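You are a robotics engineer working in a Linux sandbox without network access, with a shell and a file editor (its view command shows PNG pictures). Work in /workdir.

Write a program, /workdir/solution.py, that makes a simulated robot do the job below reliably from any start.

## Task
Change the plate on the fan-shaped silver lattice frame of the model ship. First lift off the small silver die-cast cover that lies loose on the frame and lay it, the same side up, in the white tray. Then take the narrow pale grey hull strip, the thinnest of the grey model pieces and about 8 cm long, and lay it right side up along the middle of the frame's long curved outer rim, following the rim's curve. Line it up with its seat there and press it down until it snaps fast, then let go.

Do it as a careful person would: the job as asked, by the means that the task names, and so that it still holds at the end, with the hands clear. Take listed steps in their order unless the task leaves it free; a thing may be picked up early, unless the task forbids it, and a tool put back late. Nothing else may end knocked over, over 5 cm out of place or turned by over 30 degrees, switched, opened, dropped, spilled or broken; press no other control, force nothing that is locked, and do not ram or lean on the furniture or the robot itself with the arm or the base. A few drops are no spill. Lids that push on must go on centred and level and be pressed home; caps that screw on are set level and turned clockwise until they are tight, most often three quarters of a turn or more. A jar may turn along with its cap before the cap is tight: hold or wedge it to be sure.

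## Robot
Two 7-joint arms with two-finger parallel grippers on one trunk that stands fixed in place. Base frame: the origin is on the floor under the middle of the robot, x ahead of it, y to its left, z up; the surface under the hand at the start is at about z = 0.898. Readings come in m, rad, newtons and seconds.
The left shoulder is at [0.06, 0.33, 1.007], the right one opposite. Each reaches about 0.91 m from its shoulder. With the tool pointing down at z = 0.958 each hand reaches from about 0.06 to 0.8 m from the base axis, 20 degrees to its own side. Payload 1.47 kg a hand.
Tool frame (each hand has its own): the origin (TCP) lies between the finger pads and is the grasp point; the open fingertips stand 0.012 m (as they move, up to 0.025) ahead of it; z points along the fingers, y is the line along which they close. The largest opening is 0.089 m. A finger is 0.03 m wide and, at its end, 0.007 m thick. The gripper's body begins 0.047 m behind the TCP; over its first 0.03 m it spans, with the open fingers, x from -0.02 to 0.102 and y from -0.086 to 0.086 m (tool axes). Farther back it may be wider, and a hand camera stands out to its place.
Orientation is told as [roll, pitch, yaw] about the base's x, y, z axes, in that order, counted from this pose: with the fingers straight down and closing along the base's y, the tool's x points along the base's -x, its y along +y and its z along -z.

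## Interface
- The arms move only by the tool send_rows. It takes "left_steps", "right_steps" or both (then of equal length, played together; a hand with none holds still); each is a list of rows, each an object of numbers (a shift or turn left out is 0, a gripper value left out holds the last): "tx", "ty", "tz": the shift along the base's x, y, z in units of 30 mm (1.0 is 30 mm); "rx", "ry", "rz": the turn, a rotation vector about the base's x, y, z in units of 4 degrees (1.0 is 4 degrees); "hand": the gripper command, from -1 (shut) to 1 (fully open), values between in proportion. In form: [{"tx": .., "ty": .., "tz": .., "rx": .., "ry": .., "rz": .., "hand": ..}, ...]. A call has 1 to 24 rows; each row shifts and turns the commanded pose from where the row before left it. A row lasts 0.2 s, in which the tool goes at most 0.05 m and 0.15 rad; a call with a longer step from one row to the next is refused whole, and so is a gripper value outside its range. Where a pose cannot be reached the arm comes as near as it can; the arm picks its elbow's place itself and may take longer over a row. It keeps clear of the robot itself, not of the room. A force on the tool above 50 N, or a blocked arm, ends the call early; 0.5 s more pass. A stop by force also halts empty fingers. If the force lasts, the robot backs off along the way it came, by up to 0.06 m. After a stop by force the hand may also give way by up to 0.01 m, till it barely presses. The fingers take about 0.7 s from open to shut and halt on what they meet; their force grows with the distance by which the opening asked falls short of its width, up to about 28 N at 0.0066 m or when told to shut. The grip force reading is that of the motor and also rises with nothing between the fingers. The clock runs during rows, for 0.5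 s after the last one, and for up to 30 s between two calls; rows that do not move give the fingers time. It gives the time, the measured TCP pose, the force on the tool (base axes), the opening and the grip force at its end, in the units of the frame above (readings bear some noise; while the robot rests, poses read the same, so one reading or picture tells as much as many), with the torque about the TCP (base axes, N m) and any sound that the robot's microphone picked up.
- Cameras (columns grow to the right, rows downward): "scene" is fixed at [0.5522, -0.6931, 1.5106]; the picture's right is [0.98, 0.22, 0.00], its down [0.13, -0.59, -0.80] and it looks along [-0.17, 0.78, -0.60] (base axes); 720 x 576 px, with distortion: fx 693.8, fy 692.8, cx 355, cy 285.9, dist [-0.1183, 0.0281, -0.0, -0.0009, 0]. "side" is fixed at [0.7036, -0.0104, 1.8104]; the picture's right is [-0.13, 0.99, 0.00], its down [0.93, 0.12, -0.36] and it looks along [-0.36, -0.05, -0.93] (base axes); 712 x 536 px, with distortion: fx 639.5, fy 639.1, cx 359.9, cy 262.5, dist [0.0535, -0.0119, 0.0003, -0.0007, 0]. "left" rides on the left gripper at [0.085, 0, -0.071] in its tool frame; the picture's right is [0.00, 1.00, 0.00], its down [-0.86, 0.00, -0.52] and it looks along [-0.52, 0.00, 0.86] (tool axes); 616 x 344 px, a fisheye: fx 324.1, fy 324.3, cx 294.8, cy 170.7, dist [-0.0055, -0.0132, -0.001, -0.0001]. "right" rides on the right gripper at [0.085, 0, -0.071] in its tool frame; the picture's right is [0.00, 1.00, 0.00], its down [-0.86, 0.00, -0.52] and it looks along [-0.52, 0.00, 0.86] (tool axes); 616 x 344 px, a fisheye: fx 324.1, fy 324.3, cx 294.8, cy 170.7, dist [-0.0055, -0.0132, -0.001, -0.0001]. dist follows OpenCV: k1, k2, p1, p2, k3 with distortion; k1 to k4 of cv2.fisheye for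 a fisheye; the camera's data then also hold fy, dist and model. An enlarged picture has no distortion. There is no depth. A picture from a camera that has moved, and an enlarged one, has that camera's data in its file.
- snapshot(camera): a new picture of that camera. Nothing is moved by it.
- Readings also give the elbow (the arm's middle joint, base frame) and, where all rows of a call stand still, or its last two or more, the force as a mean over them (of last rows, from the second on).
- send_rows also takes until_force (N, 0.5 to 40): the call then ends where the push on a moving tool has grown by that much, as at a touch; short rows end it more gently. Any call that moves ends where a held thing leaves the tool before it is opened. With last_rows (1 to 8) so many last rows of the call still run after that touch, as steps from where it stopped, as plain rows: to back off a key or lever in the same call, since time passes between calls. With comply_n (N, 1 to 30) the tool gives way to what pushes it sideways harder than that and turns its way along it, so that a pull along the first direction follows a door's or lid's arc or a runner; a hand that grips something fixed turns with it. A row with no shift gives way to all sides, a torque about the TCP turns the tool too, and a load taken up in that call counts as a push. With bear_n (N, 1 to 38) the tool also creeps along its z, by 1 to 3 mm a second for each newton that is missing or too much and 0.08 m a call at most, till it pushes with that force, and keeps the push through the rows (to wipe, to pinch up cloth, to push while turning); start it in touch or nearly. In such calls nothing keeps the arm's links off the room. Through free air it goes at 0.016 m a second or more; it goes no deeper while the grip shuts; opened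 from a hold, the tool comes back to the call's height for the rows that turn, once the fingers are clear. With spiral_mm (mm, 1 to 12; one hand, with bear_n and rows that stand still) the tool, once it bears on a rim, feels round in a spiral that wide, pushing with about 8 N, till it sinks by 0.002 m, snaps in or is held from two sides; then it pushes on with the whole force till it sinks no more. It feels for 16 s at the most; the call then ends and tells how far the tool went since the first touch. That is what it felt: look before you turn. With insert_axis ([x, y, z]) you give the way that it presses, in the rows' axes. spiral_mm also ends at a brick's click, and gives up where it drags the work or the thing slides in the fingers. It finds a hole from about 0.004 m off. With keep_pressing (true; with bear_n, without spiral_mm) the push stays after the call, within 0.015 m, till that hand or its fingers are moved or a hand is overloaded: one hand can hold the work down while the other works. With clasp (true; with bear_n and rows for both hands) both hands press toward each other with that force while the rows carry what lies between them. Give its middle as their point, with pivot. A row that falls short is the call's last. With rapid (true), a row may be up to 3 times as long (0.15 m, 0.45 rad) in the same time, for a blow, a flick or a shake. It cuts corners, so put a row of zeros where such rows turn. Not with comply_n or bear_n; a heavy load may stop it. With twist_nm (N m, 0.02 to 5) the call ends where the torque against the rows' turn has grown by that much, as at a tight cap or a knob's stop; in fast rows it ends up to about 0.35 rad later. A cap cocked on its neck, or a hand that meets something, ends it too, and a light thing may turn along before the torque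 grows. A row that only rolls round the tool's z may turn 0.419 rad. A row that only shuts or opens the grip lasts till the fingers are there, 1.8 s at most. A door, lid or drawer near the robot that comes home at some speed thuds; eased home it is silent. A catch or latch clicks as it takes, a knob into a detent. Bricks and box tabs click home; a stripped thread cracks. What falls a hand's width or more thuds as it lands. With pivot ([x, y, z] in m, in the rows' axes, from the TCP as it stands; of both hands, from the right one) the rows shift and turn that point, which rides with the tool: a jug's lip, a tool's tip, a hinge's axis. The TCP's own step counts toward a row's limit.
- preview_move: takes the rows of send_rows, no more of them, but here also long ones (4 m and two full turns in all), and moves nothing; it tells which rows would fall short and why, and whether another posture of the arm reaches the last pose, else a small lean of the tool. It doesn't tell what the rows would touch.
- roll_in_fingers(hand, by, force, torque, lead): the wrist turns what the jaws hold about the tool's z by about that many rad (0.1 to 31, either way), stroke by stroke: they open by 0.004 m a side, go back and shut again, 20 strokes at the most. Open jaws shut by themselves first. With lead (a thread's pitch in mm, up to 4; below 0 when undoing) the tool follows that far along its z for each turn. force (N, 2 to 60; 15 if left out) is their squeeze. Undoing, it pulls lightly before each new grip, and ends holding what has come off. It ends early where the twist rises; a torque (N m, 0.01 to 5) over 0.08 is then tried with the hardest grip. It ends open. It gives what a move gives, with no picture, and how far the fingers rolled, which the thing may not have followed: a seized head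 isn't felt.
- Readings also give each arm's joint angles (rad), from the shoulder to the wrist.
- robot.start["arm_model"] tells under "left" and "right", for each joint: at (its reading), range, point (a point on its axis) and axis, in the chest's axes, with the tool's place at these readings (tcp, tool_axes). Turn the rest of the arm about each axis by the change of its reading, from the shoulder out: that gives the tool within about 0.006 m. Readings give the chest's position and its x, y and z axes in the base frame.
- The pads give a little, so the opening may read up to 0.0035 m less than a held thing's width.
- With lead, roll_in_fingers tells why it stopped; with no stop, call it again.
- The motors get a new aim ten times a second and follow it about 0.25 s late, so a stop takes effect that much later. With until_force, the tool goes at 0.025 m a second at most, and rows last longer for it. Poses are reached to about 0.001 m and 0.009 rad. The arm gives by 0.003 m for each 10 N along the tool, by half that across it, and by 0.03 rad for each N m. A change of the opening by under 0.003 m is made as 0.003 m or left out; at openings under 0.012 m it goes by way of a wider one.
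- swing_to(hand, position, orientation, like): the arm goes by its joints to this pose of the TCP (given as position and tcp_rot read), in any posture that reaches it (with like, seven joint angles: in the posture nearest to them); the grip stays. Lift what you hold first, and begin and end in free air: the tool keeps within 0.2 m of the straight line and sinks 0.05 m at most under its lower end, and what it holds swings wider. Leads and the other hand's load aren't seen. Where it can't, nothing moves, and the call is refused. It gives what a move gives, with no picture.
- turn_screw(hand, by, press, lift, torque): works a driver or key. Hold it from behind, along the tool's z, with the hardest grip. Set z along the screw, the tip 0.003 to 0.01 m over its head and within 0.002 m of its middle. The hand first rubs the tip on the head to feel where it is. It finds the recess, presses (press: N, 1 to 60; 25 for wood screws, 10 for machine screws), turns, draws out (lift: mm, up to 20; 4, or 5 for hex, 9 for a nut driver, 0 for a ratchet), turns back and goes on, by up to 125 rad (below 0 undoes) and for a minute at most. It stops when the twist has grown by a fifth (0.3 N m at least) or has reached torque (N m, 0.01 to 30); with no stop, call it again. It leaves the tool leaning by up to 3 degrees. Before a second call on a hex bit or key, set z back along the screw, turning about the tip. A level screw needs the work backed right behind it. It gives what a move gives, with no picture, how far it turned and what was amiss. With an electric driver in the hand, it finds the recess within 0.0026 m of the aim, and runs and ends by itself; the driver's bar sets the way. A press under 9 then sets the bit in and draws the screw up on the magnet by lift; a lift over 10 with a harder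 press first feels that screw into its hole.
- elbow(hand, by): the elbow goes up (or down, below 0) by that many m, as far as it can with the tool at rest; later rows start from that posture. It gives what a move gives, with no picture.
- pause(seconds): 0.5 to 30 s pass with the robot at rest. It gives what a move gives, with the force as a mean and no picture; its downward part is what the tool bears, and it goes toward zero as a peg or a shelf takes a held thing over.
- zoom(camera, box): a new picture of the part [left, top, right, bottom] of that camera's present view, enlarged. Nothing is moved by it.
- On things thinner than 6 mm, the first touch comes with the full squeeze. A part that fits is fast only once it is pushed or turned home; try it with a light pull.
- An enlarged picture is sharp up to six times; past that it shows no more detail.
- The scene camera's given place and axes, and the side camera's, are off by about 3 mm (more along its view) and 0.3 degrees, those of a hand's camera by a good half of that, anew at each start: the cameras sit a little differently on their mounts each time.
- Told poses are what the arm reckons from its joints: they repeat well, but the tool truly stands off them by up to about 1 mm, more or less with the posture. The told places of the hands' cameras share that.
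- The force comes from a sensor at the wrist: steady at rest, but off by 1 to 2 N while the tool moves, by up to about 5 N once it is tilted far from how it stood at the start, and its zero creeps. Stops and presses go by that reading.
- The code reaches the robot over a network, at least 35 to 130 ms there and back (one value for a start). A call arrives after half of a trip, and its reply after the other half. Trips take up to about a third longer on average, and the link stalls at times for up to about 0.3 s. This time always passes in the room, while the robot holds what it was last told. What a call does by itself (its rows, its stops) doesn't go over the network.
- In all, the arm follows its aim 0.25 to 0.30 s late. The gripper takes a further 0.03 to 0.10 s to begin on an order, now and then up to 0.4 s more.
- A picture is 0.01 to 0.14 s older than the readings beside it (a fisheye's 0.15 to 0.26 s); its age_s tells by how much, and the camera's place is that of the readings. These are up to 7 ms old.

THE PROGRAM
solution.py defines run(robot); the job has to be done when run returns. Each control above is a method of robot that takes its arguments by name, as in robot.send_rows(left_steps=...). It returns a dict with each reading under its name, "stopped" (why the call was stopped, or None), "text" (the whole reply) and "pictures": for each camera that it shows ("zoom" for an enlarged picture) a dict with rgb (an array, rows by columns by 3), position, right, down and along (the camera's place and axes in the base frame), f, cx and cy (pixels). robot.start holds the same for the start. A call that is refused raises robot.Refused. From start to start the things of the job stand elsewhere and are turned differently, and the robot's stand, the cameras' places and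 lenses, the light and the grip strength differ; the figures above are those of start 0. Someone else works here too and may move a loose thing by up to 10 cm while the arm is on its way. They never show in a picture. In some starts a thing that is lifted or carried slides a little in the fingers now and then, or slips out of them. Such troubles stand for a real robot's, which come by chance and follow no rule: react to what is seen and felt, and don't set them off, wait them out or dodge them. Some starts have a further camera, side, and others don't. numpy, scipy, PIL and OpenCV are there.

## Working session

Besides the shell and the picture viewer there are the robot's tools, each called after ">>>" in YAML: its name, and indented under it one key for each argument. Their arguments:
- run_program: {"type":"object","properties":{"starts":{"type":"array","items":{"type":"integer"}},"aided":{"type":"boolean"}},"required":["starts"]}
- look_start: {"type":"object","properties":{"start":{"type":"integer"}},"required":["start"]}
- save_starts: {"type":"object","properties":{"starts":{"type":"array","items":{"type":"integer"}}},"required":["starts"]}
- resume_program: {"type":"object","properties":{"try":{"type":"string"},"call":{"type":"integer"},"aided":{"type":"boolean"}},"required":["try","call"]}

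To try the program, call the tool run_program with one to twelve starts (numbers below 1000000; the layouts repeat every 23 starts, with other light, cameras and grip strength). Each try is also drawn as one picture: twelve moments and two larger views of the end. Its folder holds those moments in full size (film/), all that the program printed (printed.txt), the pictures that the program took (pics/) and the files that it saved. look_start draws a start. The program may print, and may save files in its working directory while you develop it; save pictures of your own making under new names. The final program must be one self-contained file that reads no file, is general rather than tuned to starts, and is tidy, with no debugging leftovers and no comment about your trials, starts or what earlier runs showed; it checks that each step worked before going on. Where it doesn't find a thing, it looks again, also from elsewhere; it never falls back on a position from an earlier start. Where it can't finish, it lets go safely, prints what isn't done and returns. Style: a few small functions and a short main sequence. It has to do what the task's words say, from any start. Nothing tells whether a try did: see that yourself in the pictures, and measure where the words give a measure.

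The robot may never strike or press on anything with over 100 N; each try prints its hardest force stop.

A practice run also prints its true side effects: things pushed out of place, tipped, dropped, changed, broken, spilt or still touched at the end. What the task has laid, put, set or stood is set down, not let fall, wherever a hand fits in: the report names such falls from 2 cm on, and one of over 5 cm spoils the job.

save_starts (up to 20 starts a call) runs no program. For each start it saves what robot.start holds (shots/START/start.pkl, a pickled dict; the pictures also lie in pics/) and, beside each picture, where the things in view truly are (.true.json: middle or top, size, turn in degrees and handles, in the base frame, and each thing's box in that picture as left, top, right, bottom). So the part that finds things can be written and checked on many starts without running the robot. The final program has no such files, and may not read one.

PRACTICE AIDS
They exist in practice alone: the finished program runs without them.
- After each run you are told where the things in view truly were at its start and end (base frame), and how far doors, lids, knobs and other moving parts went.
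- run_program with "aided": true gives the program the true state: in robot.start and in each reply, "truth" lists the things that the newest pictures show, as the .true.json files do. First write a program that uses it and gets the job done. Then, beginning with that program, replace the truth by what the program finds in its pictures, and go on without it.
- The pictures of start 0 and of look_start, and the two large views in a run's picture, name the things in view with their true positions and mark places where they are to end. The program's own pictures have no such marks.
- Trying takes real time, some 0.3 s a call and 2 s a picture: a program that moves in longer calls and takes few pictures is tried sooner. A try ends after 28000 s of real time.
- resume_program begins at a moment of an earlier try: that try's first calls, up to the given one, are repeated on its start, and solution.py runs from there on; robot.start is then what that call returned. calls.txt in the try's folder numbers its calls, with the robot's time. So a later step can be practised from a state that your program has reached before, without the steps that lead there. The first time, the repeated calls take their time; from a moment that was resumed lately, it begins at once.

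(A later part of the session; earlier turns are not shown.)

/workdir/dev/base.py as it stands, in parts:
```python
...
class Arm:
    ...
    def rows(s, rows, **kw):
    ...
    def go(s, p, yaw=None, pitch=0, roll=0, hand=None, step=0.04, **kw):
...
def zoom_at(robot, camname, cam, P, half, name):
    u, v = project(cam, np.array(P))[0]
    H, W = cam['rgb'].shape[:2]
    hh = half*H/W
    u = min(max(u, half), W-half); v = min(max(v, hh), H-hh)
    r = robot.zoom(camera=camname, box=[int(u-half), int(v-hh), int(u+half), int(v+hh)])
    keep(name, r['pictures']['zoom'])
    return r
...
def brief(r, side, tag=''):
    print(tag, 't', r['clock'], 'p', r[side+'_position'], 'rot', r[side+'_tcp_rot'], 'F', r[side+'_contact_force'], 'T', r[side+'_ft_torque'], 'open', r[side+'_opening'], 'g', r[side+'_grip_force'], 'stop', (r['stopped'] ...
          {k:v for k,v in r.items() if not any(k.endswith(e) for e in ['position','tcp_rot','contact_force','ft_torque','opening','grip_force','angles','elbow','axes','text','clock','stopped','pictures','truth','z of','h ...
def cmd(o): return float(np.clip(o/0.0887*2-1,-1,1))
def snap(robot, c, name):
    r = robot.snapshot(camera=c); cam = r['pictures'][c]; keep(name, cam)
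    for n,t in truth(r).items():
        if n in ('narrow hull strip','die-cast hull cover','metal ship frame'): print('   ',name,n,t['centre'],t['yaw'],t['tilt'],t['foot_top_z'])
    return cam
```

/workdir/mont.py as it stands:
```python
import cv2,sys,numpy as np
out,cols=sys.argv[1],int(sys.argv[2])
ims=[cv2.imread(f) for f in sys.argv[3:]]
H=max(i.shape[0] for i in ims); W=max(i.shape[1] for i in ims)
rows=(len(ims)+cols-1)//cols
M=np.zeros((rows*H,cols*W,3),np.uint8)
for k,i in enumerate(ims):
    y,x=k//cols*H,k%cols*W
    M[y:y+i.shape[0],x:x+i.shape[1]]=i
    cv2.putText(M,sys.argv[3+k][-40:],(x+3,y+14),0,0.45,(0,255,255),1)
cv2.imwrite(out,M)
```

>>> resume_program:
  try: "runs/004_start0"
  call: 10
  aided: true

```text
start 0: the program ran to its end; ended at 40 s after 33 calls; force stops 0; side effects: spine strip tipped; picture: runs/006_start0/film.png
truly, at the start (base frame, m): die-cast hull cover middle [0.451, -0.101, 0.912], turned -90.0 degrees; parts tray top [0.62, -0.05, 0.903], turned -90.0 degrees; metal ship frame middle [0.42, -0.1, 0.903], turned -90.0 degrees; narrow hull strip middle [0.349, 0.148, 0.899], turned -90.0 degrees; port frame screw middle [0.339, -0.056, 0.913], turned to -0.0 degrees (shut 0.0, open 3240.0); starboard frame screw middle [0.339, -0.144, 0.913], turned to -0.0 degrees (shut 0.0, open 3240.0); tweezers middle [0.596, 0.08, 0.905], turned -21.0 degrees; tweezers leg middle [0.591, 0.088, 0.905], turned to -0.0 degrees (shut 0.0, open 5.0); phone middle [0.595, 0.243, 0.906], turned -96.0 degrees; remote number 9 key middle [0.651, 0.16, 0.917], slid to -0.0 (shut 0.0, open 0.001); remote number 8 key middle [0.654, 0.17, 0.917], slid to -0.0 (shut 0.0, open 0.001); strip of black tape middle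 [0.549, -0.211, 0.9], turned -90.0 degrees; remote number 6 key middle [0.661, 0.157, 0.917], slid to -0.0 (shut 0.0, open 0.001); remote number 7 key middle [0.657, 0.181, 0.917], slid to -0.0 (shut 0.0, open 0.001); measuring cup middle [0.664, 0.11, 0.916], turned -90.0 degrees; remote number 5 key middle [0.664, 0.167, 0.917], slid to -0.0 (shut 0.0, open 0.001)
truly, at the end (base frame, m): die-cast hull cover middle [0.451, -0.101, 0.912], turned -90.0 degrees; parts tray top [0.62, -0.05, 0.903], turned -90.0 degrees; metal ship frame middle [0.42, -0.1, 0.903], turned -90.0 degrees; narrow hull strip middle [0.524, -0.096, 0.899], turned 91.0 degrees; parts tray middle [0.62, -0.05, 0.91], turned -90.0 degrees; strip of black tape middle [0.549, -0.211, 0.9], turned -90.0 degrees; nipper handle middle [0.611, -0.227, 0.904], turned to -0.0 degrees (shut 0.0, open 16.0); port frame screw middle [0.339, -0.056, 0.913], turned to 0.0 degrees (shut 0.0, open 3240.0); starboard frame screw middle [0.339, -0.144, 0.913], turned to 0.0 degrees (shut 0.0, open 3240.0); tweezers middle [0.596, 0.08, 0.905], turned -21.0 degrees; tweezers leg middle [0.591, 0.088, 0.905], turned to -0.0 degrees (shut 0.0, open 5.0); sprue nippers middle [0.657, -0.23, 0.904], turned -106.0 degrees; large deck panel middle [0.715, -0.184, 0.905], turned -18.0 degrees; measuring cup middle [0.664, 0.11, 0.916], turned -90.0 degrees; computer mouse middle [0.611, -0.337, 0.918], turned -78.0 degrees; small screw middle [0.771, -0.12, 0.906], turned 17.0 degrees
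truly, parts that move: port frame screw turns from 0 (shut) to 3240 (open) degrees: -0 at the start, -0 to -0 on the way, 0 at the end; starboard frame screw turns from 0 (shut) to 3240 (open) degrees: -0 at the start, -0 to -0 on the way, 0 at the end; tweezers leg turns from 0 (shut) to 5 (open) degrees: -0 at the start, -0 to -0 on the way, -0 at the end; remote number 9 key slides from 0 (shut) to 1 (open) mm: -0 at the start, -0 to -0 on the way, -0 at the end; remote number 8 key slides from 0 (shut) to 1 (open) mm: -0 at the start, -0 to -0 on the way, -0 at the end; remote number 6 key slides from 0 (shut) to 1 (open) mm: -0 at the start, -0 to -0 on the way, -0 at the end; remote number 7 key slides from 0 (shut) to 1 (open) mm: -0 at the start, -0 to -0 on the way, -0 at the end; remote number 5 key slides from 0 (shut) to 1 (open) mm: -0 at the start, -0 to -0 on the way, -0 at the end
5103, -0.0945, 0.9338] rot [0.004, -0.002, -1.571] F [-2.6, 2.7, 9.6] T [0.12, 0.12, 0.01] open 0.0095 g 19.1 stop  {}
press t 32.5 p [0.5103, -0.0945, 0.9337] rot [0.004, -0.002, -1.571] F [-3.2, 3.3, 10.9] T [0.11, 0.11, 0.01] open 0.0095 g 19.1 stop  {}
press t 33.4 p [0.5103, -0.0945, 0.9337] rot [0.004, -0.003, -1.571] F [-3.6, 3.8, 12.4] T [0.13, 0.14, 0.0] open 0.0095 g 18.9 stop  {}
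press t 34.3 p [0.5103, -0.0945, 0.9337] rot [0.004, -0.003, -1.571] F [-4.3, 4.4, 13.6] T [0.12, 0.13, 0.01] open 0.0095 g 19.2 stop  {}
press t 35.1 p [0.5103, -0.0945, 0.9337] rot [0.004, -0.003, -1.571] F [-4.7, 4.9, 15.0] T [0.14, 0.18, 0.0] open 0.0095 g 19.3 stop  {}
clock: 35.1
left_position: [0.5103, -0.0945, 0.9337]
left_tcp_rot: [0.004, -0.003, -1.571]
left_contact_force: [-4.7, 4.9, 15.0]
left_ft_torque: [0.14, 0.18, 0.0]
left_opening: 0.0095
left_grip_force: 19.3
left_joint angles: [0.682, 0.536, 0.099, 1.408, -0.054, 1.194, 2.358]
left_elbow: [0.208, 0.203, 1.2322]
right_position: [0.3595, -0.3593, 1.1495]
right_tcp_rot: [0.0, 0.0, 0.0]
right_contact_force: [-0.1, 0.0, 0.4]
right_ft_torque: [0.01, -0.01, 0.0]
right_opening: 0.0887
right_grip_force: 0.1
right_joint angles: [1.021, -0.789, -0.616, 1.984, -0.436, 1.82, -2.698]
right_elbow: [-0.0071, -0.4971, 1.2438]
left joints allow a turn about the tool's z of: [5.76, -0.698]
chest position: [-0.0004, 0.0002, 1.007]
chest axes: [[1.0, 0.0, 0.0004], [0.0, 1.0, -0.0002], [-0.0004, 0.0002, 1.0]]
    c die-cast hull cover [0.451, -0.101, 0.912] -90.0 0 [0.907, 0.918]
    c metal ship frame [0.42, -0.1, 0.903] -90.0 0 [0.898, 0.909]
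    c narrow hull strip [0.51, -0.096, 0.91] 89.0 0 [0.908, 0.911]
    s die-cast hull cover [0.451, -0.101, 0.912] -90.0 0 [0.907, 0.918]
    s metal ship frame [0.42, -0.1, 0.903] -90.0 0 [0.898, 0.909]
    s narrow hull strip [0.51, -0.096, 0.91] 89.0 0 [0.908, 0.911]
open t 37.8 p [0.5103, -0.0945, 0.9337] rot [0.0, -0.002, -1.571] F [0.2, 0.0, 0.2] T [0.0, 0.02, 0.0] open 0.02 g 0.2 stop  {'left_mean force': [0.37, -0.07, 0.48], 'right_mean force': [0.03, 0.04, 0.36]}
    d die-cast hull cover [0.451, -0.101, 0.912] -90.0 0 [0.907, 0.918]
    d metal ship frame [0.42, -0.1, 0.903] -90.0 0 [0.898, 0.909]
    d narrow hull strip [0.524, -0.096, 0.899] 91.0 178 [0.897, 0.901]
    s die-cast hull cover [0.451, -0.101, 0.912] -90.0 0 [0.907, 0.918]
    s metal ship frame [0.42, -0.1, 0.903] -90.0 0 [0.898, 0.909]
    s narrow hull strip [0.524, -0.096, 0.899] 91.0 178 [0.897, 0.901]
```

```bash
cd /workdir/runs/006_start0; head -20 printed.txt | cut -c1-200; python3 ../../mont.py ../../m0.png 3 my_az.png my_cz.png my_dz.png my_sz.png my_sz2.png
```

```text
 t 19.9 p [0.5103, -0.0942, 0.9601] rot [0.0, 0.0, -1.567] F [0.5, 0.1, 0.1] T [-0.03, 0.06, 0.01] open 0.0095 g 18.9 stop  {}
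[0.682, 0.529, 0.101, 1.344, -0.052, 1.272, 2.36]
 t 20.9 p [0.5097, -0.0943, 0.9404] rot [0.0, 0.0, -1.571] F [0.1, 0.1, 0.1] T [-0.02, 0.01, 0.01] open 0.0095 g 19.1 stop  {}
 t 23.6 p [0.5099, -0.0945, 0.9397] rot [0.0, -0.002, -1.571] F [0.2, -0.2, 0.0] T [0.03, 0.03, 0.01] open 0.0095 g 19.0 stop  {}
    a die-cast hull cover [0.451, -0.101, 0.912] -90.0 0 [0.907, 0.918]
    a metal ship frame [0.42, -0.1, 0.903] -90.0 0 [0.898, 0.909]
    a narrow hull strip [0.509, -0.096, 0.916] 89.0 0 [0.914, 0.917]
touch t 26.2 p [0.5101, -0.0944, 0.9338] rot [0.0, -0.002, -1.571] F [0.0, 0.3, 1.0] T [0.0, 0.04, 0.0] open 0.0095 g 18.6 stop stopped in row 9 (left hand): the force on the tool changed by as much {
    b die-cast hull cover [0.451, -0.101, 0.912] -90.0 0 [0.907, 0.918]
    b metal ship frame [0.42, -0.1, 0.903] -90.0 0 [0.898, 0.909]
    b narrow hull strip [0.509, -0.096, 0.91] 89.0 0 [0.908, 0.911]
press t 27.4 p [0.5102, -0.0945, 0.9338] rot [0.002, -0.002, -1.571] F [0.2, -0.1, 2.1] T [0.04, 0.04, 0.01] open 0.0095 g 19.2 stop  {}
press t 28.3 p [0.5102, -0.0945, 0.9338] rot [0.002, -0.002, -1.571] F [-0.2, 0.4, 4.0] T [0.05, 0.05, 0.01] open 0.0095 g 18.6 stop  {}
press t 29.1 p [0.5102, -0.0945, 0.9338] rot [0.002, -0.002, -1.571] F [-0.7, 0.8, 5.3] T [0.09, 0.06, 0.0] open 0.0095 g 19.3 stop  {}
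press t 30.0 p [0.5102, -0.0945, 0.9338] rot [0.002, -0.002, -1.571] F [-1.7, 2.3, 6.9] T [-0.07, 0.1, -0.01] open 0.0095 g 18.5 stop  {}
press t 30.8 p [0.5103, -0.0945, 0.9338] rot [0.002, -0.002, -1.571] F [-1.8, 2.1, 8.2] T [0.11, 0.11, 0.0] open 0.0095 g 18.6 stop  {}
press t 31.6 p [0.5103, -0.0945, 0.9338] rot [0.004, -0.002, -1.571] F [-2.6, 2.7, 9.6] T [0.12, 0.12, 0.01] open 0.0095 g 19.1 stop  {}
press t 32.5 p [0.5103, -0.0945, 0.9337] rot [0.004, -0.002, -1.571] F [-3.2, 3.3, 10.9] T [0.11, 0.11, 0.01] open 0.0095 g 19.1 stop  {}
press t 33.4 p [0.5103, -0.0945, 0.9337] rot [0.004, -0.003, -1.571] F [-3.6, 3.8, 12.4] T [0.13, 0.14, 0.0] open 0.0095 g 18.9 stop  {}
press t 34.3 p [0.5103, -0.0945, 0.9337] rot [0.004, -0.003, -1.571] F [-4.3, 4.4, 13.6] T [0.12, 0.13, 0.01] open 0.0095 g 19.2 stop  {}
```

View /workdir/m0.png

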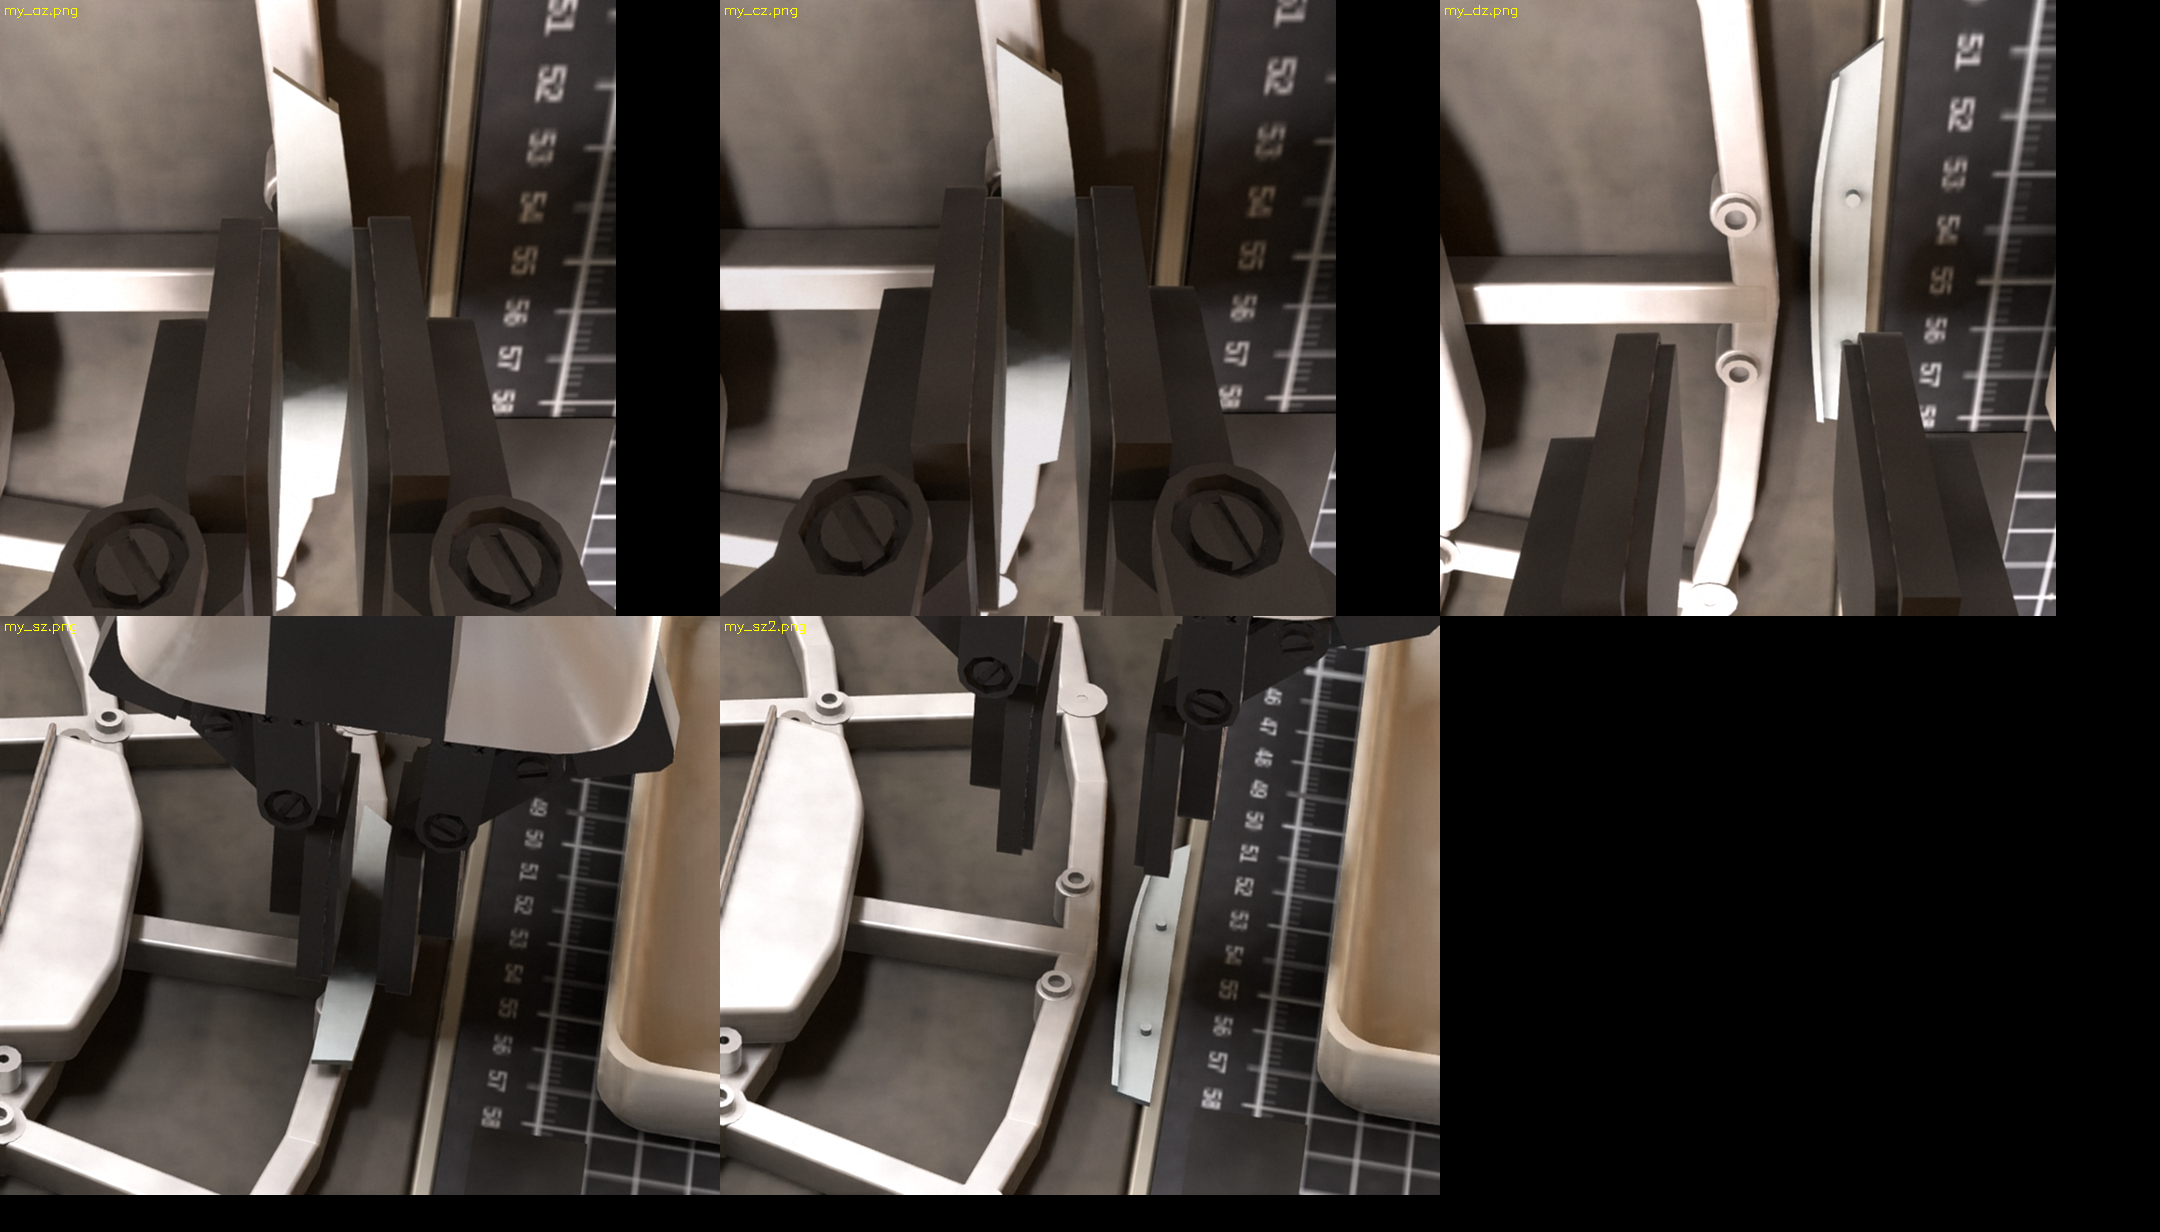

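```bash
cd /workdir; cat runs/006_start0/calls.txt | head -24 | tr '\n' ';'; cat > dev/e5.py <<'E'
def run(robot):
    L, R = Arm(robot,'left'), Arm(robot,'right')
    brief(L.last,'left')
    tip = L.pos-[0,0,0.023]
    r = L.rows([{}]*2, bear_n=25, spiral_mm=4); brief(r,'left'); print(r['text'].split('clock')[0], r['text'].split('chest axes')[1])
    cam = snap(robot,'left','c'); zoom_at(robot,'left',cam,tip,100,'cz')
    cam = snap(robot,'scene','s'); zoom_at(robot,'scene',cam,tip,60,'sz')
    L.go(L.pos+[0,0,0.0])
    brief(L.rows([{'hand':cmd(0.02)}]),'left','open')
    L.go(L.cp+[0,0,0.03])
    cam = snap(robot,'left','d'); zoom_at(robot,'left',cam,tip,100,'dz')
    cam = snap(robot,'scene','s'); zoom_at(robot,'scene',cam,tip-[0,0,0.005],60,'sz2')
E
cat dev/base.py dev/e5.py > solution.py
```

```text
1 3.1 s send_rows;2 3.9 s send_rows;3 6.0 s send_rows;4 6.8 s send_rows;5 7.9 s send_rows;6 9.0 s send_rows;7 9.1 s snapshot;8 9.2 s zoom;9 11.1 s send_rows;10 11.9 s send_rows;11 13.8 s send_rows;12 16.9 s send_rows;13 19.9 s send_rows;14 20.9 s send_rows;15 21.8 s send_rows;16 22.7 s send_rows;17 23.6 s send_rows;18 23.7 s snapshot;19 23.8 s zoom;20 26.2 s send_rows;21 26.3 s snapshot;22 26.5 s zoom;23 27.4 s send_rows;24 28.3 s send_rows;
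```

>>> resume_program:
  try: "runs/006_start0"
  call: 20
  aided: true

```text
start 0: the program ran to its end; ended at 43 s after 12 calls; force stops 0; side effects: none; picture: runs/007_start0/film.png
truly, at the start (base frame, m): die-cast hull cover middle [0.451, -0.101, 0.912], turned -90.0 degrees; parts tray top [0.62, -0.05, 0.903], turned -90.0 degrees; metal ship frame middle [0.42, -0.1, 0.903], turned -90.0 degrees; narrow hull strip middle [0.349, 0.148, 0.899], turned -90.0 degrees; port frame screw middle [0.339, -0.056, 0.913], turned to -0.0 degrees (shut 0.0, open 3240.0); starboard frame screw middle [0.339, -0.144, 0.913], turned to -0.0 degrees (shut 0.0, open 3240.0); tweezers middle [0.596, 0.08, 0.905], turned -21.0 degrees; tweezers leg middle [0.591, 0.088, 0.905], turned to -0.0 degrees (shut 0.0, open 5.0); phone middle [0.595, 0.243, 0.906], turned -96.0 degrees; remote number 9 key middle [0.651, 0.16, 0.917], slid to -0.0 (shut 0.0, open 0.001); remote number 8 key middle [0.654, 0.17, 0.917], slid to -0.0 (shut 0.0, open 0.001); strip of black tape middle [0.549, -0.211, 0.9], turned -90.0 degrees; remote number 6 key middle [0.661, 0.157, 0.917], slid to -0.0 (shut 0.0, open 0.001); remote number 7 key middle [0.657, 0.181, 0.917], slid to -0.0 (shut 0.0, open 0.001); measuring cup middle [0.664, 0.11, 0.916], turned -90.0 degrees; remote number 5 key middle [0.664, 0.167, 0.917], slid to -0.0 (shut 0.0, open 0.001)
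truly, at the end (base frame, m): die-cast hull cover middle [0.459, -0.093, 0.912], turned -90.0 degrees; parts tray top [0.62, -0.05, 0.903], turned -90.0 degrees; metal ship frame middle [0.427, -0.092, 0.903], turned -90.0 degrees; narrow hull strip middle [0.516, -0.087, 0.908], turned 89.0 degrees; parts tray middle [0.62, -0.05, 0.91], turned -90.0 degrees; strip of black tape middle [0.549, -0.211, 0.9], turned -90.0 degrees; nipper handle middle [0.611, -0.227, 0.904], turned to -0.0 degrees (shut 0.0, open 16.0); port frame screw middle [0.347, -0.048, 0.913], turned to 0.0 degrees (shut 0.0, open 3240.0); starboard frame screw middle [0.347, -0.136, 0.913], turned to 0.0 degrees (shut 0.0, open 3240.0); tweezers middle [0.596, 0.08, 0.905], turned -21.0 degrees; tweezers leg middle [0.591, 0.088, 0.905], turned to -0.0 degrees (shut 0.0, open 5.0); sprue nippers middle [0.657, -0.23, 0.904], turned -106.0 degrees; large deck panel middle [0.715, -0.184, 0.905], turned -18.0 degrees; measuring cup middle [0.664, 0.11, 0.916], turned -90.0 degrees; small screw middle [0.771, -0.12, 0.906], turned 17.0 degrees; small screw middle [0.772, -0.129, 0.906], turned -57.0 degrees
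truly, parts that move: port frame screw turns from 0 (shut) to 3240 (open) degrees: -0 at the start, -0 to -0 on the way, 0 at the end; starboard frame screw turns from 0 (shut) to 3240 (open) degrees: -0 at the start, -0 to -0 on the way, 0 at the end; tweezers leg turns from 0 (shut) to 5 (open) degrees: -0 at the start, -0 to -0 on the way, -0 at the end; remote number 9 key slides from 0 (shut) to 1 (open) mm: -0 at the start, -0 to -0 on the way, -0 at the end; remote number 8 key slides from 0 (shut) to 1 (open) mm: -0 at the start, -0 to -0 on the way, -0 at the end; remote number 6 key slides from 0 (shut) to 1 (open) mm: -0 at the start, -0 to -0 on the way, -0 at the end; remote number 7 key slides from 0 (shut) to 1 (open) mm: -0 at the start, -0 to -0 on the way, -0 at the end; remote number 5 key slides from 0 (shut) to 1 (open) mm: -0 at the start, -0 to -0 on the way, -0 at the end
701, -0.9404], [0.6196, 0.78, -0.0878], [-0.7765, 0.6255, 0.0766], [0.6273, 0.7788, 0.0], [0.0002, -0.0001, 1.0]], 'slides': [False, False, False, False, False, False, False], 'tcp': [0.3731, 0.1192, 0.0967], 'tool_axes': [[-1.0, -0.0014, 0.0002], [-0.0014, 1.0, 0.0001], [-0.0002, 0.0001, -1.0]]}, 'right': {'at': [1.18386, -0.41399, -0.45763, 1.77029, -0.18117, 1.74481, -2.41257], 'range': [[-3.05433, 3.05433], [-2.02458, 2.05949], [-3.05433, 3.05433], [-0.05236, 3.15905], [-3.05433, 3.05433], [-1.65806, 3.10669], [-3.05433, 3.05433]], 'point': [[0.06, -0.33, 0.0], [0.06, -0.33, 0.0], [0.0155, -0.4392, 0.2682], [0.0533, -0.408, 0.2872], [0.3045, -0.2025, 0.4213], [0.3045, -0.2025, 0.4213], [0.3611, -0.152, 0.3242]], 'axis': [[0.0, 0.0, 1.0], [-0.9261, 0.3773, 0.0], [-0.1518, -0.3725, 0.9155], [-0.6781, 0.7131, 0.1778], [0.7349, 0.6559, 0.1723], [-0.6659, 0.7461, 0.0003], [-0.0008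, -0.0004, -1.0]], 'slides': [False, False, False, False, False, False, False], 'tcp': [0.361, -0.152, 0.1744], 'tool_axes': [[-1.0, 0.0004, 0.0008], [0.0004, 1.0, -0.0004], [-0.0008, -0.0004, -1.0]]}}}
STOP None
 t 38.5 p [0.5167, -0.0855, 0.9321] rot [0.006, -0.004, -1.567] F [-1.1, 3.9, 9.5] T [0.02, 0.14, -0.07] open 0.0095 g 15.8 stop  {'left_mean force': [-0.23, 0.18, 7.93], 'right_mean force': [0.0, 0.0, 0.31], 'the left tool went since the first touch': [0.0068, 0.0088, -0.0016]}
 : [[1.0, 0.0, 0.0002], [0.0, 1.0, -0.0001], [-0.0002, 0.0001, 1.0]]
    c die-cast hull cover [0.459, -0.093, 0.912] -90.0 0 [0.907, 0.918]
    c metal ship frame [0.427, -0.092, 0.903] -90.0 0 [0.897, 0.909]
    c narrow hull strip [0.516, -0.087, 0.909] 89.0 5 [0.906, 0.912]
    s die-cast hull cover [0.459, -0.093, 0.912] -90.0 0 [0.907, 0.918]
    s metal ship frame [0.427, -0.092, 0.903] -90.0 0 [0.897, 0.909]
    s narrow hull strip [0.516, -0.087, 0.909] 89.0 5 [0.906, 0.912]
open t 41.5 p [0.5165, -0.0857, 0.9324] rot [0.004, -0.004, -1.567] F [0.2, 0.1, 0.5] T [-0.02, 0.01, 0.0] open 0.02 g 0.1 stop  {'left_mean force': [0.28, 0.12, 0.5], 'right_mean force': [-0.01, 0.01, 0.2]}
    d die-cast hull cover [0.459, -0.093, 0.912] -90.0 0 [0.907, 0.918]
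    d metal ship frame [0.427, -0.092, 0.903] -90.0 0 [0.898, 0.909]
    d narrow hull strip [0.516, -0.087, 0.908] 89.0 2 [0.906, 0.91]
    s die-cast hull cover [0.459, -0.093, 0.912] -90.0 0 [0.907, 0.918]
    s metal ship frame [0.427, -0.092, 0.903] -90.0 0 [0.898, 0.909]
    s narrow hull strip [0.516, -0.087, 0.908] 89.0 2 [0.906, 0.91]
```

```bash
cd /workdir/runs/007_start0; grep -c . printed.txt; python3 ../../mont.py ../../m0.png 2 my_cz.png my_dz.png my_sz.png my_sz2.png
```

```text
17
```

View /workdir/m0.png

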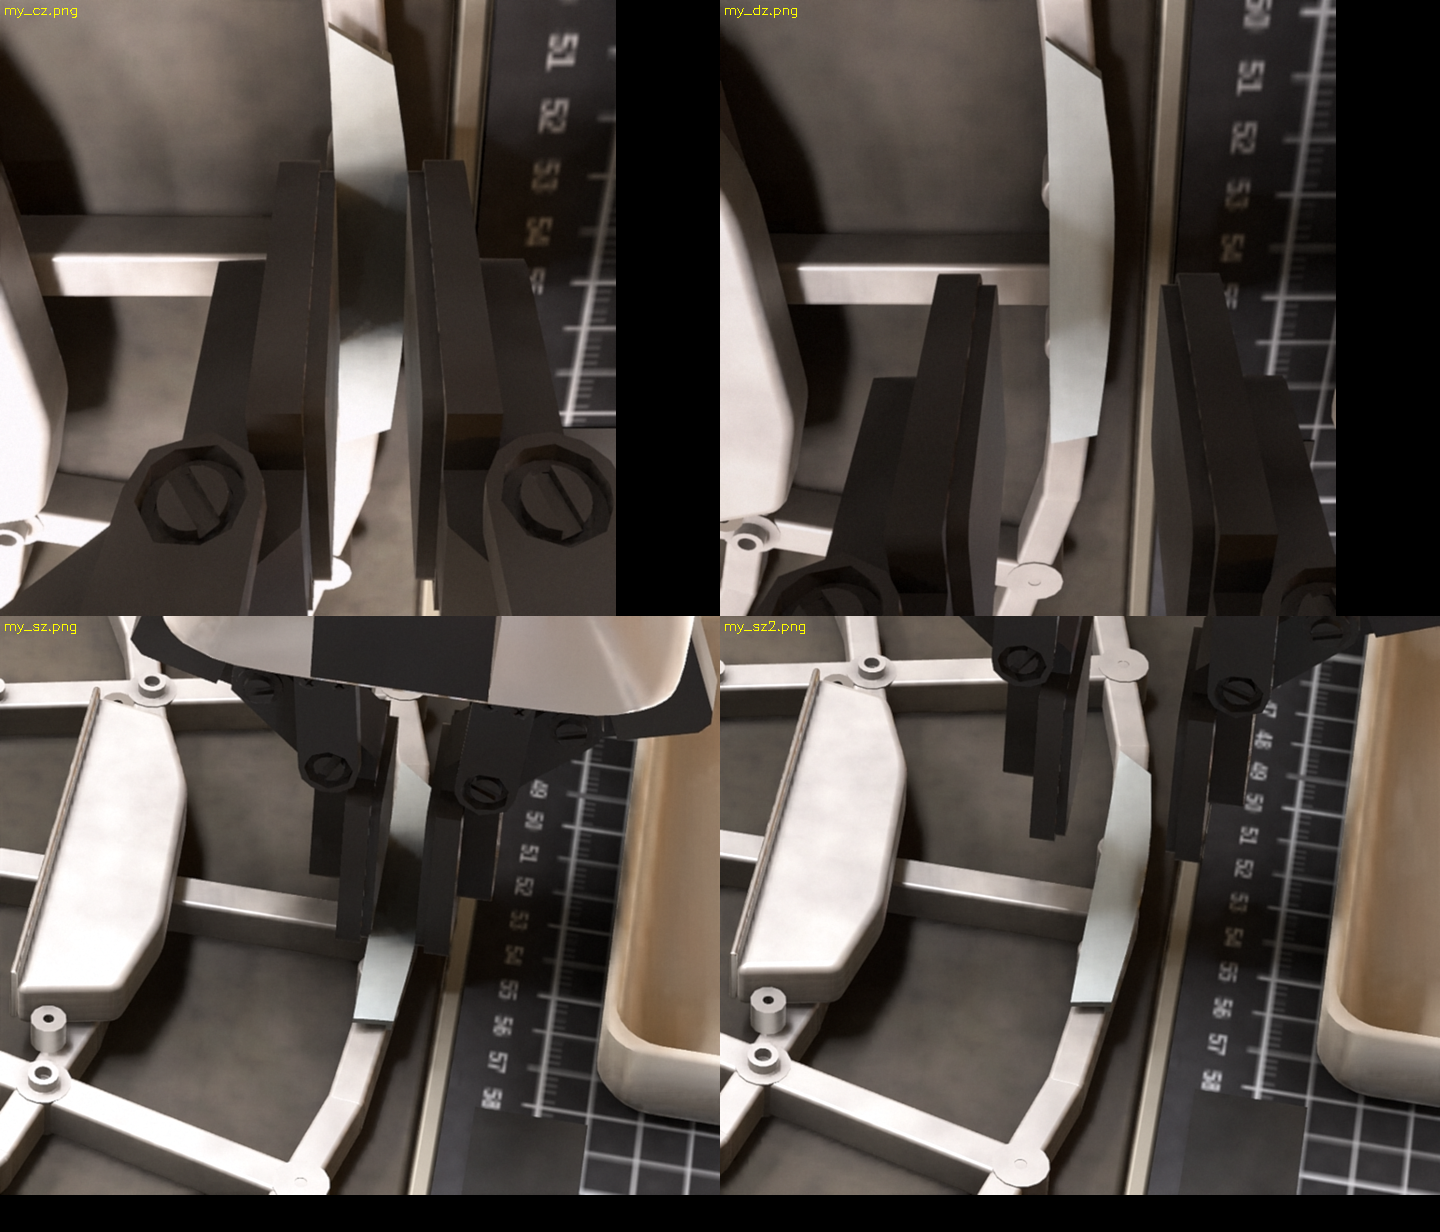

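```bash
cd /workdir; cat runs/007_start0/calls.txt | tail -13 | tr '\n' ';'; cat > dev/e5.py <<'E'
def run(robot):
    L, R = Arm(robot,'left'), Arm(robot,'right')
    brief(L.last,'left')
    L.rows([{'hand':-1}])
    p=[0.5152,-0.0905,0.942]
    brief(L.go(p),'left')
    tip = L.pos-[0,0,0.03]
    brief(L.rows([{'tz':-0.001/0.03}]*14, until_force=2),'left','touch')
    for i in range(12):
        r = L.rows([{'tz':-0.002/0.03}]); brief(r,'left','press')
        if r['left_contact_force'][2] > 40: break
    cam = snap(robot,'left','c'); zoom_at(robot,'left',cam,tip,100,'cz')
    cam = snap(robot,'scene','s'); zoom_at(robot,'scene',cam,tip,60,'sz')
    L.go(L.pos+[0,0,0.0])
    L.go(L.cp+[0,0,0.03],hand=0)
    cam = snap(robot,'left','d'); zoom_at(robot,'left',cam,tip,100,'dz')
    cam = snap(robot,'scene','s'); zoom_at(robot,'scene',cam,tip-[0,0,0.005],60,'sz2')
E
sed -i "s/'truth','z of','hand)'\]/'truth','z of','hand)','arm_model','mean force']/" dev/base.py
cat dev/base.py dev/e5.py > solution.py
```

```text
20 26.2 s send_rows;21 38.5 s send_rows;22 38.6 s snapshot;23 38.8 s zoom;24 39.0 s snapshot;25 39.1 s zoom;26 40.0 s send_rows;27 41.5 s send_rows;28 42.5 s send_rows;29 42.6 s snapshot;30 42.8 s zoom;31 42.9 s snapshot;32 43.1 s zoom;
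```

>>> resume_program:
  try: "runs/007_start0"
  call: 28
  aided: true

```text
start 0: the program ran to its end; ended at 61 s after 25 calls; force stops 0; side effects: none; picture: runs/008_start0/film.png
truly, at the start (base frame, m): die-cast hull cover middle [0.451, -0.101, 0.912], turned -90.0 degrees; parts tray top [0.62, -0.05, 0.903], turned -90.0 degrees; metal ship frame middle [0.42, -0.1, 0.903], turned -90.0 degrees; narrow hull strip middle [0.349, 0.148, 0.899], turned -90.0 degrees; port frame screw middle [0.339, -0.056, 0.913], turned to -0.0 degrees (shut 0.0, open 3240.0); starboard frame screw middle [0.339, -0.144, 0.913], turned to -0.0 degrees (shut 0.0, open 3240.0); tweezers middle [0.596, 0.08, 0.905], turned -21.0 degrees; tweezers leg middle [0.591, 0.088, 0.905], turned to -0.0 degrees (shut 0.0, open 5.0); phone middle [0.595, 0.243, 0.906], turned -96.0 degrees; remote number 9 key middle [0.651, 0.16, 0.917], slid to -0.0 (shut 0.0, open 0.001); remote number 8 key middle [0.654, 0.17, 0.917], slid to -0.0 (shut 0.0, open 0.001); strip of black tape middle [0.549, -0.211, 0.9], turned -90.0 degrees; remote number 6 key middle [0.661, 0.157, 0.917], slid to -0.0 (shut 0.0, open 0.001); remote number 7 key middle [0.657, 0.181, 0.917], slid to -0.0 (shut 0.0, open 0.001); measuring cup middle [0.664, 0.11, 0.916], turned -90.0 degrees; remote number 5 key middle [0.664, 0.167, 0.917], slid to -0.0 (shut 0.0, open 0.001)
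truly, at the end (base frame, m): die-cast hull cover middle [0.459, -0.094, 0.912], turned -90.0 degrees; parts tray top [0.62, -0.05, 0.903], turned -90.0 degrees; metal ship frame middle [0.428, -0.093, 0.903], turned -90.0 degrees; narrow hull strip middle [0.517, -0.088, 0.908], turned 90.0 degrees; parts tray middle [0.62, -0.05, 0.91], turned -90.0 degrees; strip of black tape middle [0.549, -0.211, 0.9], turned -90.0 degrees; nipper handle middle [0.611, -0.227, 0.904], turned to -0.0 degrees (shut 0.0, open 16.0); port frame screw middle [0.348, -0.048, 0.913], turned to 0.0 degrees (shut 0.0, open 3240.0); starboard frame screw middle [0.347, -0.136, 0.913], turned to 0.0 degrees (shut 0.0, open 3240.0); tweezers middle [0.596, 0.08, 0.905], turned -21.0 degrees; tweezers leg middle [0.591, 0.088, 0.905], turned to -0.0 degrees (shut 0.0, open 5.0); sprue nippers middle [0.657, -0.23, 0.904], turned -106.0 degrees; large deck panel middle [0.715, -0.184, 0.905], turned -18.0 degrees; measuring cup middle [0.664, 0.11, 0.916], turned -90.0 degrees; small screw middle [0.771, -0.12, 0.906], turned 17.0 degrees; small screw middle [0.772, -0.129, 0.906], turned -57.0 degrees
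truly, parts that move: port frame screw turns from 0 (shut) to 3240 (open) degrees: -0 at the start, -0 to -0 on the way, 0 at the end; starboard frame screw turns from 0 (shut) to 3240 (open) degrees: -0 at the start, -0 to -0 on the way, 0 at the end; tweezers leg turns from 0 (shut) to 5 (open) degrees: -0 at the start, -0 to -0 on the way, -0 at the end; remote number 9 key slides from 0 (shut) to 1 (open) mm: -0 at the start, -0 to -0 on the way, -0 at the end; remote number 8 key slides from 0 (shut) to 1 (open) mm: -0 at the start, -0 to -0 on the way, -0 at the end; remote number 6 key slides from 0 (shut) to 1 (open) mm: -0 at the start, -0 to -0 on the way, -0 at the end; remote number 7 key slides from 0 (shut) to 1 (open) mm: -0 at the start, -0 to -0 on the way, -0 at the end; remote number 5 key slides from 0 (shut) to 1 (open) mm: -0 at the start, -0 to -0 on the way, -0 at the end
 force on the tool changed by as muc {}
press t 48.2 p [0.5146, -0.0906, 0.9345] rot [0.003, -0.002, -1.567] F [-0.5, 0.9, 3.2] T [0.02, 0.07, 0.02] open 0.0 g 22.5 stop  {}
press t 49.1 p [0.5146, -0.0906, 0.9345] rot [0.005, -0.002, -1.567] F [-1.8, 2.0, 5.9] T [0.08, 0.07, 0.02] open 0.0 g 22.3 stop  {}
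press t 49.9 p [0.5146, -0.0906, 0.9345] rot [0.005, -0.004, -1.567] F [-2.9, 3.2, 8.8] T [0.08, 0.09, 0.01] open 0.0 g 22.0 stop  {}
press t 50.8 p [0.5151, -0.0911, 0.9344] rot [0.007, -0.004, -1.569] F [-3.1, 3.0, 11.2] T [0.13, 0.05, -0.04] open 0.0 g 22.1 stop  {}
press t 51.6 p [0.5151, -0.0911, 0.9344] rot [0.009, -0.004, -1.569] F [-3.6, 4.5, 13.6] T [0.16, 0.06, -0.06] open 0.0 g 21.8 stop  {}
press t 52.6 p [0.5151, -0.0911, 0.9343] rot [0.01, -0.003, -1.569] F [-4.5, 5.6, 16.5] T [0.21, 0.12, -0.07] open 0.0 g 21.9 stop  {}
press t 53.4 p [0.5154, -0.0915, 0.9343] rot [0.012, -0.005, -1.567] F [-4.5, 4.7, 18.7] T [0.25, 0.08, -0.07] open 0.0 g 21.9 stop  {}
press t 54.3 p [0.5154, -0.0915, 0.9343] rot [0.014, -0.005, -1.569] F [-5.2, 5.3, 21.3] T [0.28, 0.12, -0.06] open 0.0 g 21.9 stop  {}
press t 55.2 p [0.5154, -0.0915, 0.9343] rot [0.014, -0.007, -1.569] F [-6.3, 6.2, 23.9] T [0.32, 0.14, -0.06] open 0.0 g 22.2 stop  {}
press t 56.0 p [0.5154, -0.0915, 0.9343] rot [0.016, -0.007, -1.569] F [-7.5, 7.3, 26.6] T [0.32, 0.13, -0.06] open 0.0 g 22.4 stop  {}
press t 56.9 p [0.5154, -0.0916, 0.9342] rot [0.016, -0.007, -1.569] F [-8.1, 8.2, 29.2] T [0.37, 0.21, -0.05] open 0.0 g 22.6 stop  {}
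press t 57.8 p [0.5154, -0.0916, 0.9342] rot [0.017, -0.007, -1.567] F [-9.4, 9.2, 31.8] T [0.4, 0.21, -0.03] open 0.0 g 21.8 stop  {}
    c die-cast hull cover [0.459, -0.094, 0.912] -90.0 0 [0.907, 0.918]
    c metal ship frame [0.428, -0.093, 0.903] -90.0 0 [0.897, 0.909]
    c narrow hull strip [0.517, -0.088, 0.908] 89.0 2 [0.906, 0.91]
    s die-cast hull cover [0.459, -0.094, 0.912] -90.0 0 [0.907, 0.918]
    s metal ship frame [0.428, -0.093, 0.903] -90.0 0 [0.897, 0.909]
    s narrow hull strip [0.517, -0.088, 0.908] 89.0 2 [0.906, 0.91]
    d die-cast hull cover [0.459, -0.094, 0.912] -90.0 0 [0.907, 0.918]
    d metal ship frame [0.428, -0.093, 0.903] -90.0 0 [0.898, 0.909]
    d narrow hull strip [0.517, -0.088, 0.908] 90.0 2 [0.906, 0.91]
    s die-cast hull cover [0.459, -0.094, 0.912] -90.0 0 [0.907, 0.918]
    s metal ship frame [0.428, -0.093, 0.903] -90.0 0 [0.898, 0.909]
    s narrow hull strip [0.517, -0.088, 0.908] 90.0 2 [0.906, 0.91]
```

```bash
cd /workdir; cat > dev/e4.py <<'E'
YAW, TX, TY = 0.5*np.pi+0.012, 0.5068, -0.1028
def settle(L, p, n=3):
    for i in range(n):
        e = np.array(p)-L.pos
        if np.abs(e).max() < 0.0003: break
        L.go(L.cp+e)
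def run(robot):
    L, R = Arm(robot,'left'), Arm(robot,'right')
    R.go([0.36,-0.36,1.15],0)
    L.go([0.42,0.05,0.99], np.pi/2 + (YAW-np.pi/2)/2)
    brief(L.go([TX,TY,0.96], YAW),'left'); print(L.last['left_joint angles'])
    brief(L.go([TX,TY,0.94], YAW),'left'); settle(L,[TX,TY,0.94]); brief(L.last,'left')
    tip = L.pos-[0,0,0.023]
    brief(L.rows([{'tz':-0.001/0.03}]*14, until_force=2),'left','touch')
    cam = snap(robot,'left','b'); zoom_at(robot,'left',cam,tip,100,'bz')
    for i in range(10):
        r = L.rows([{'tz':-0.002/0.03}]); brief(r,'left','press')
        if r['left_contact_force'][2] > 35: break
    cam = snap(robot,'left','c'); zoom_at(robot,'left',cam,tip,100,'cz')
    L.go(L.pos+[0,0,0.0])
    brief(L.rows([{'hand':cmd(0.02)}]),'left','open')
    L.go(L.cp+[0,0,0.03])
    cam = snap(robot,'left','d'); zoom_at(robot,'left',cam,tip,100,'dz')
E
cat dev/base.py dev/e4.py > solution.py
```

```text
(no output)
```

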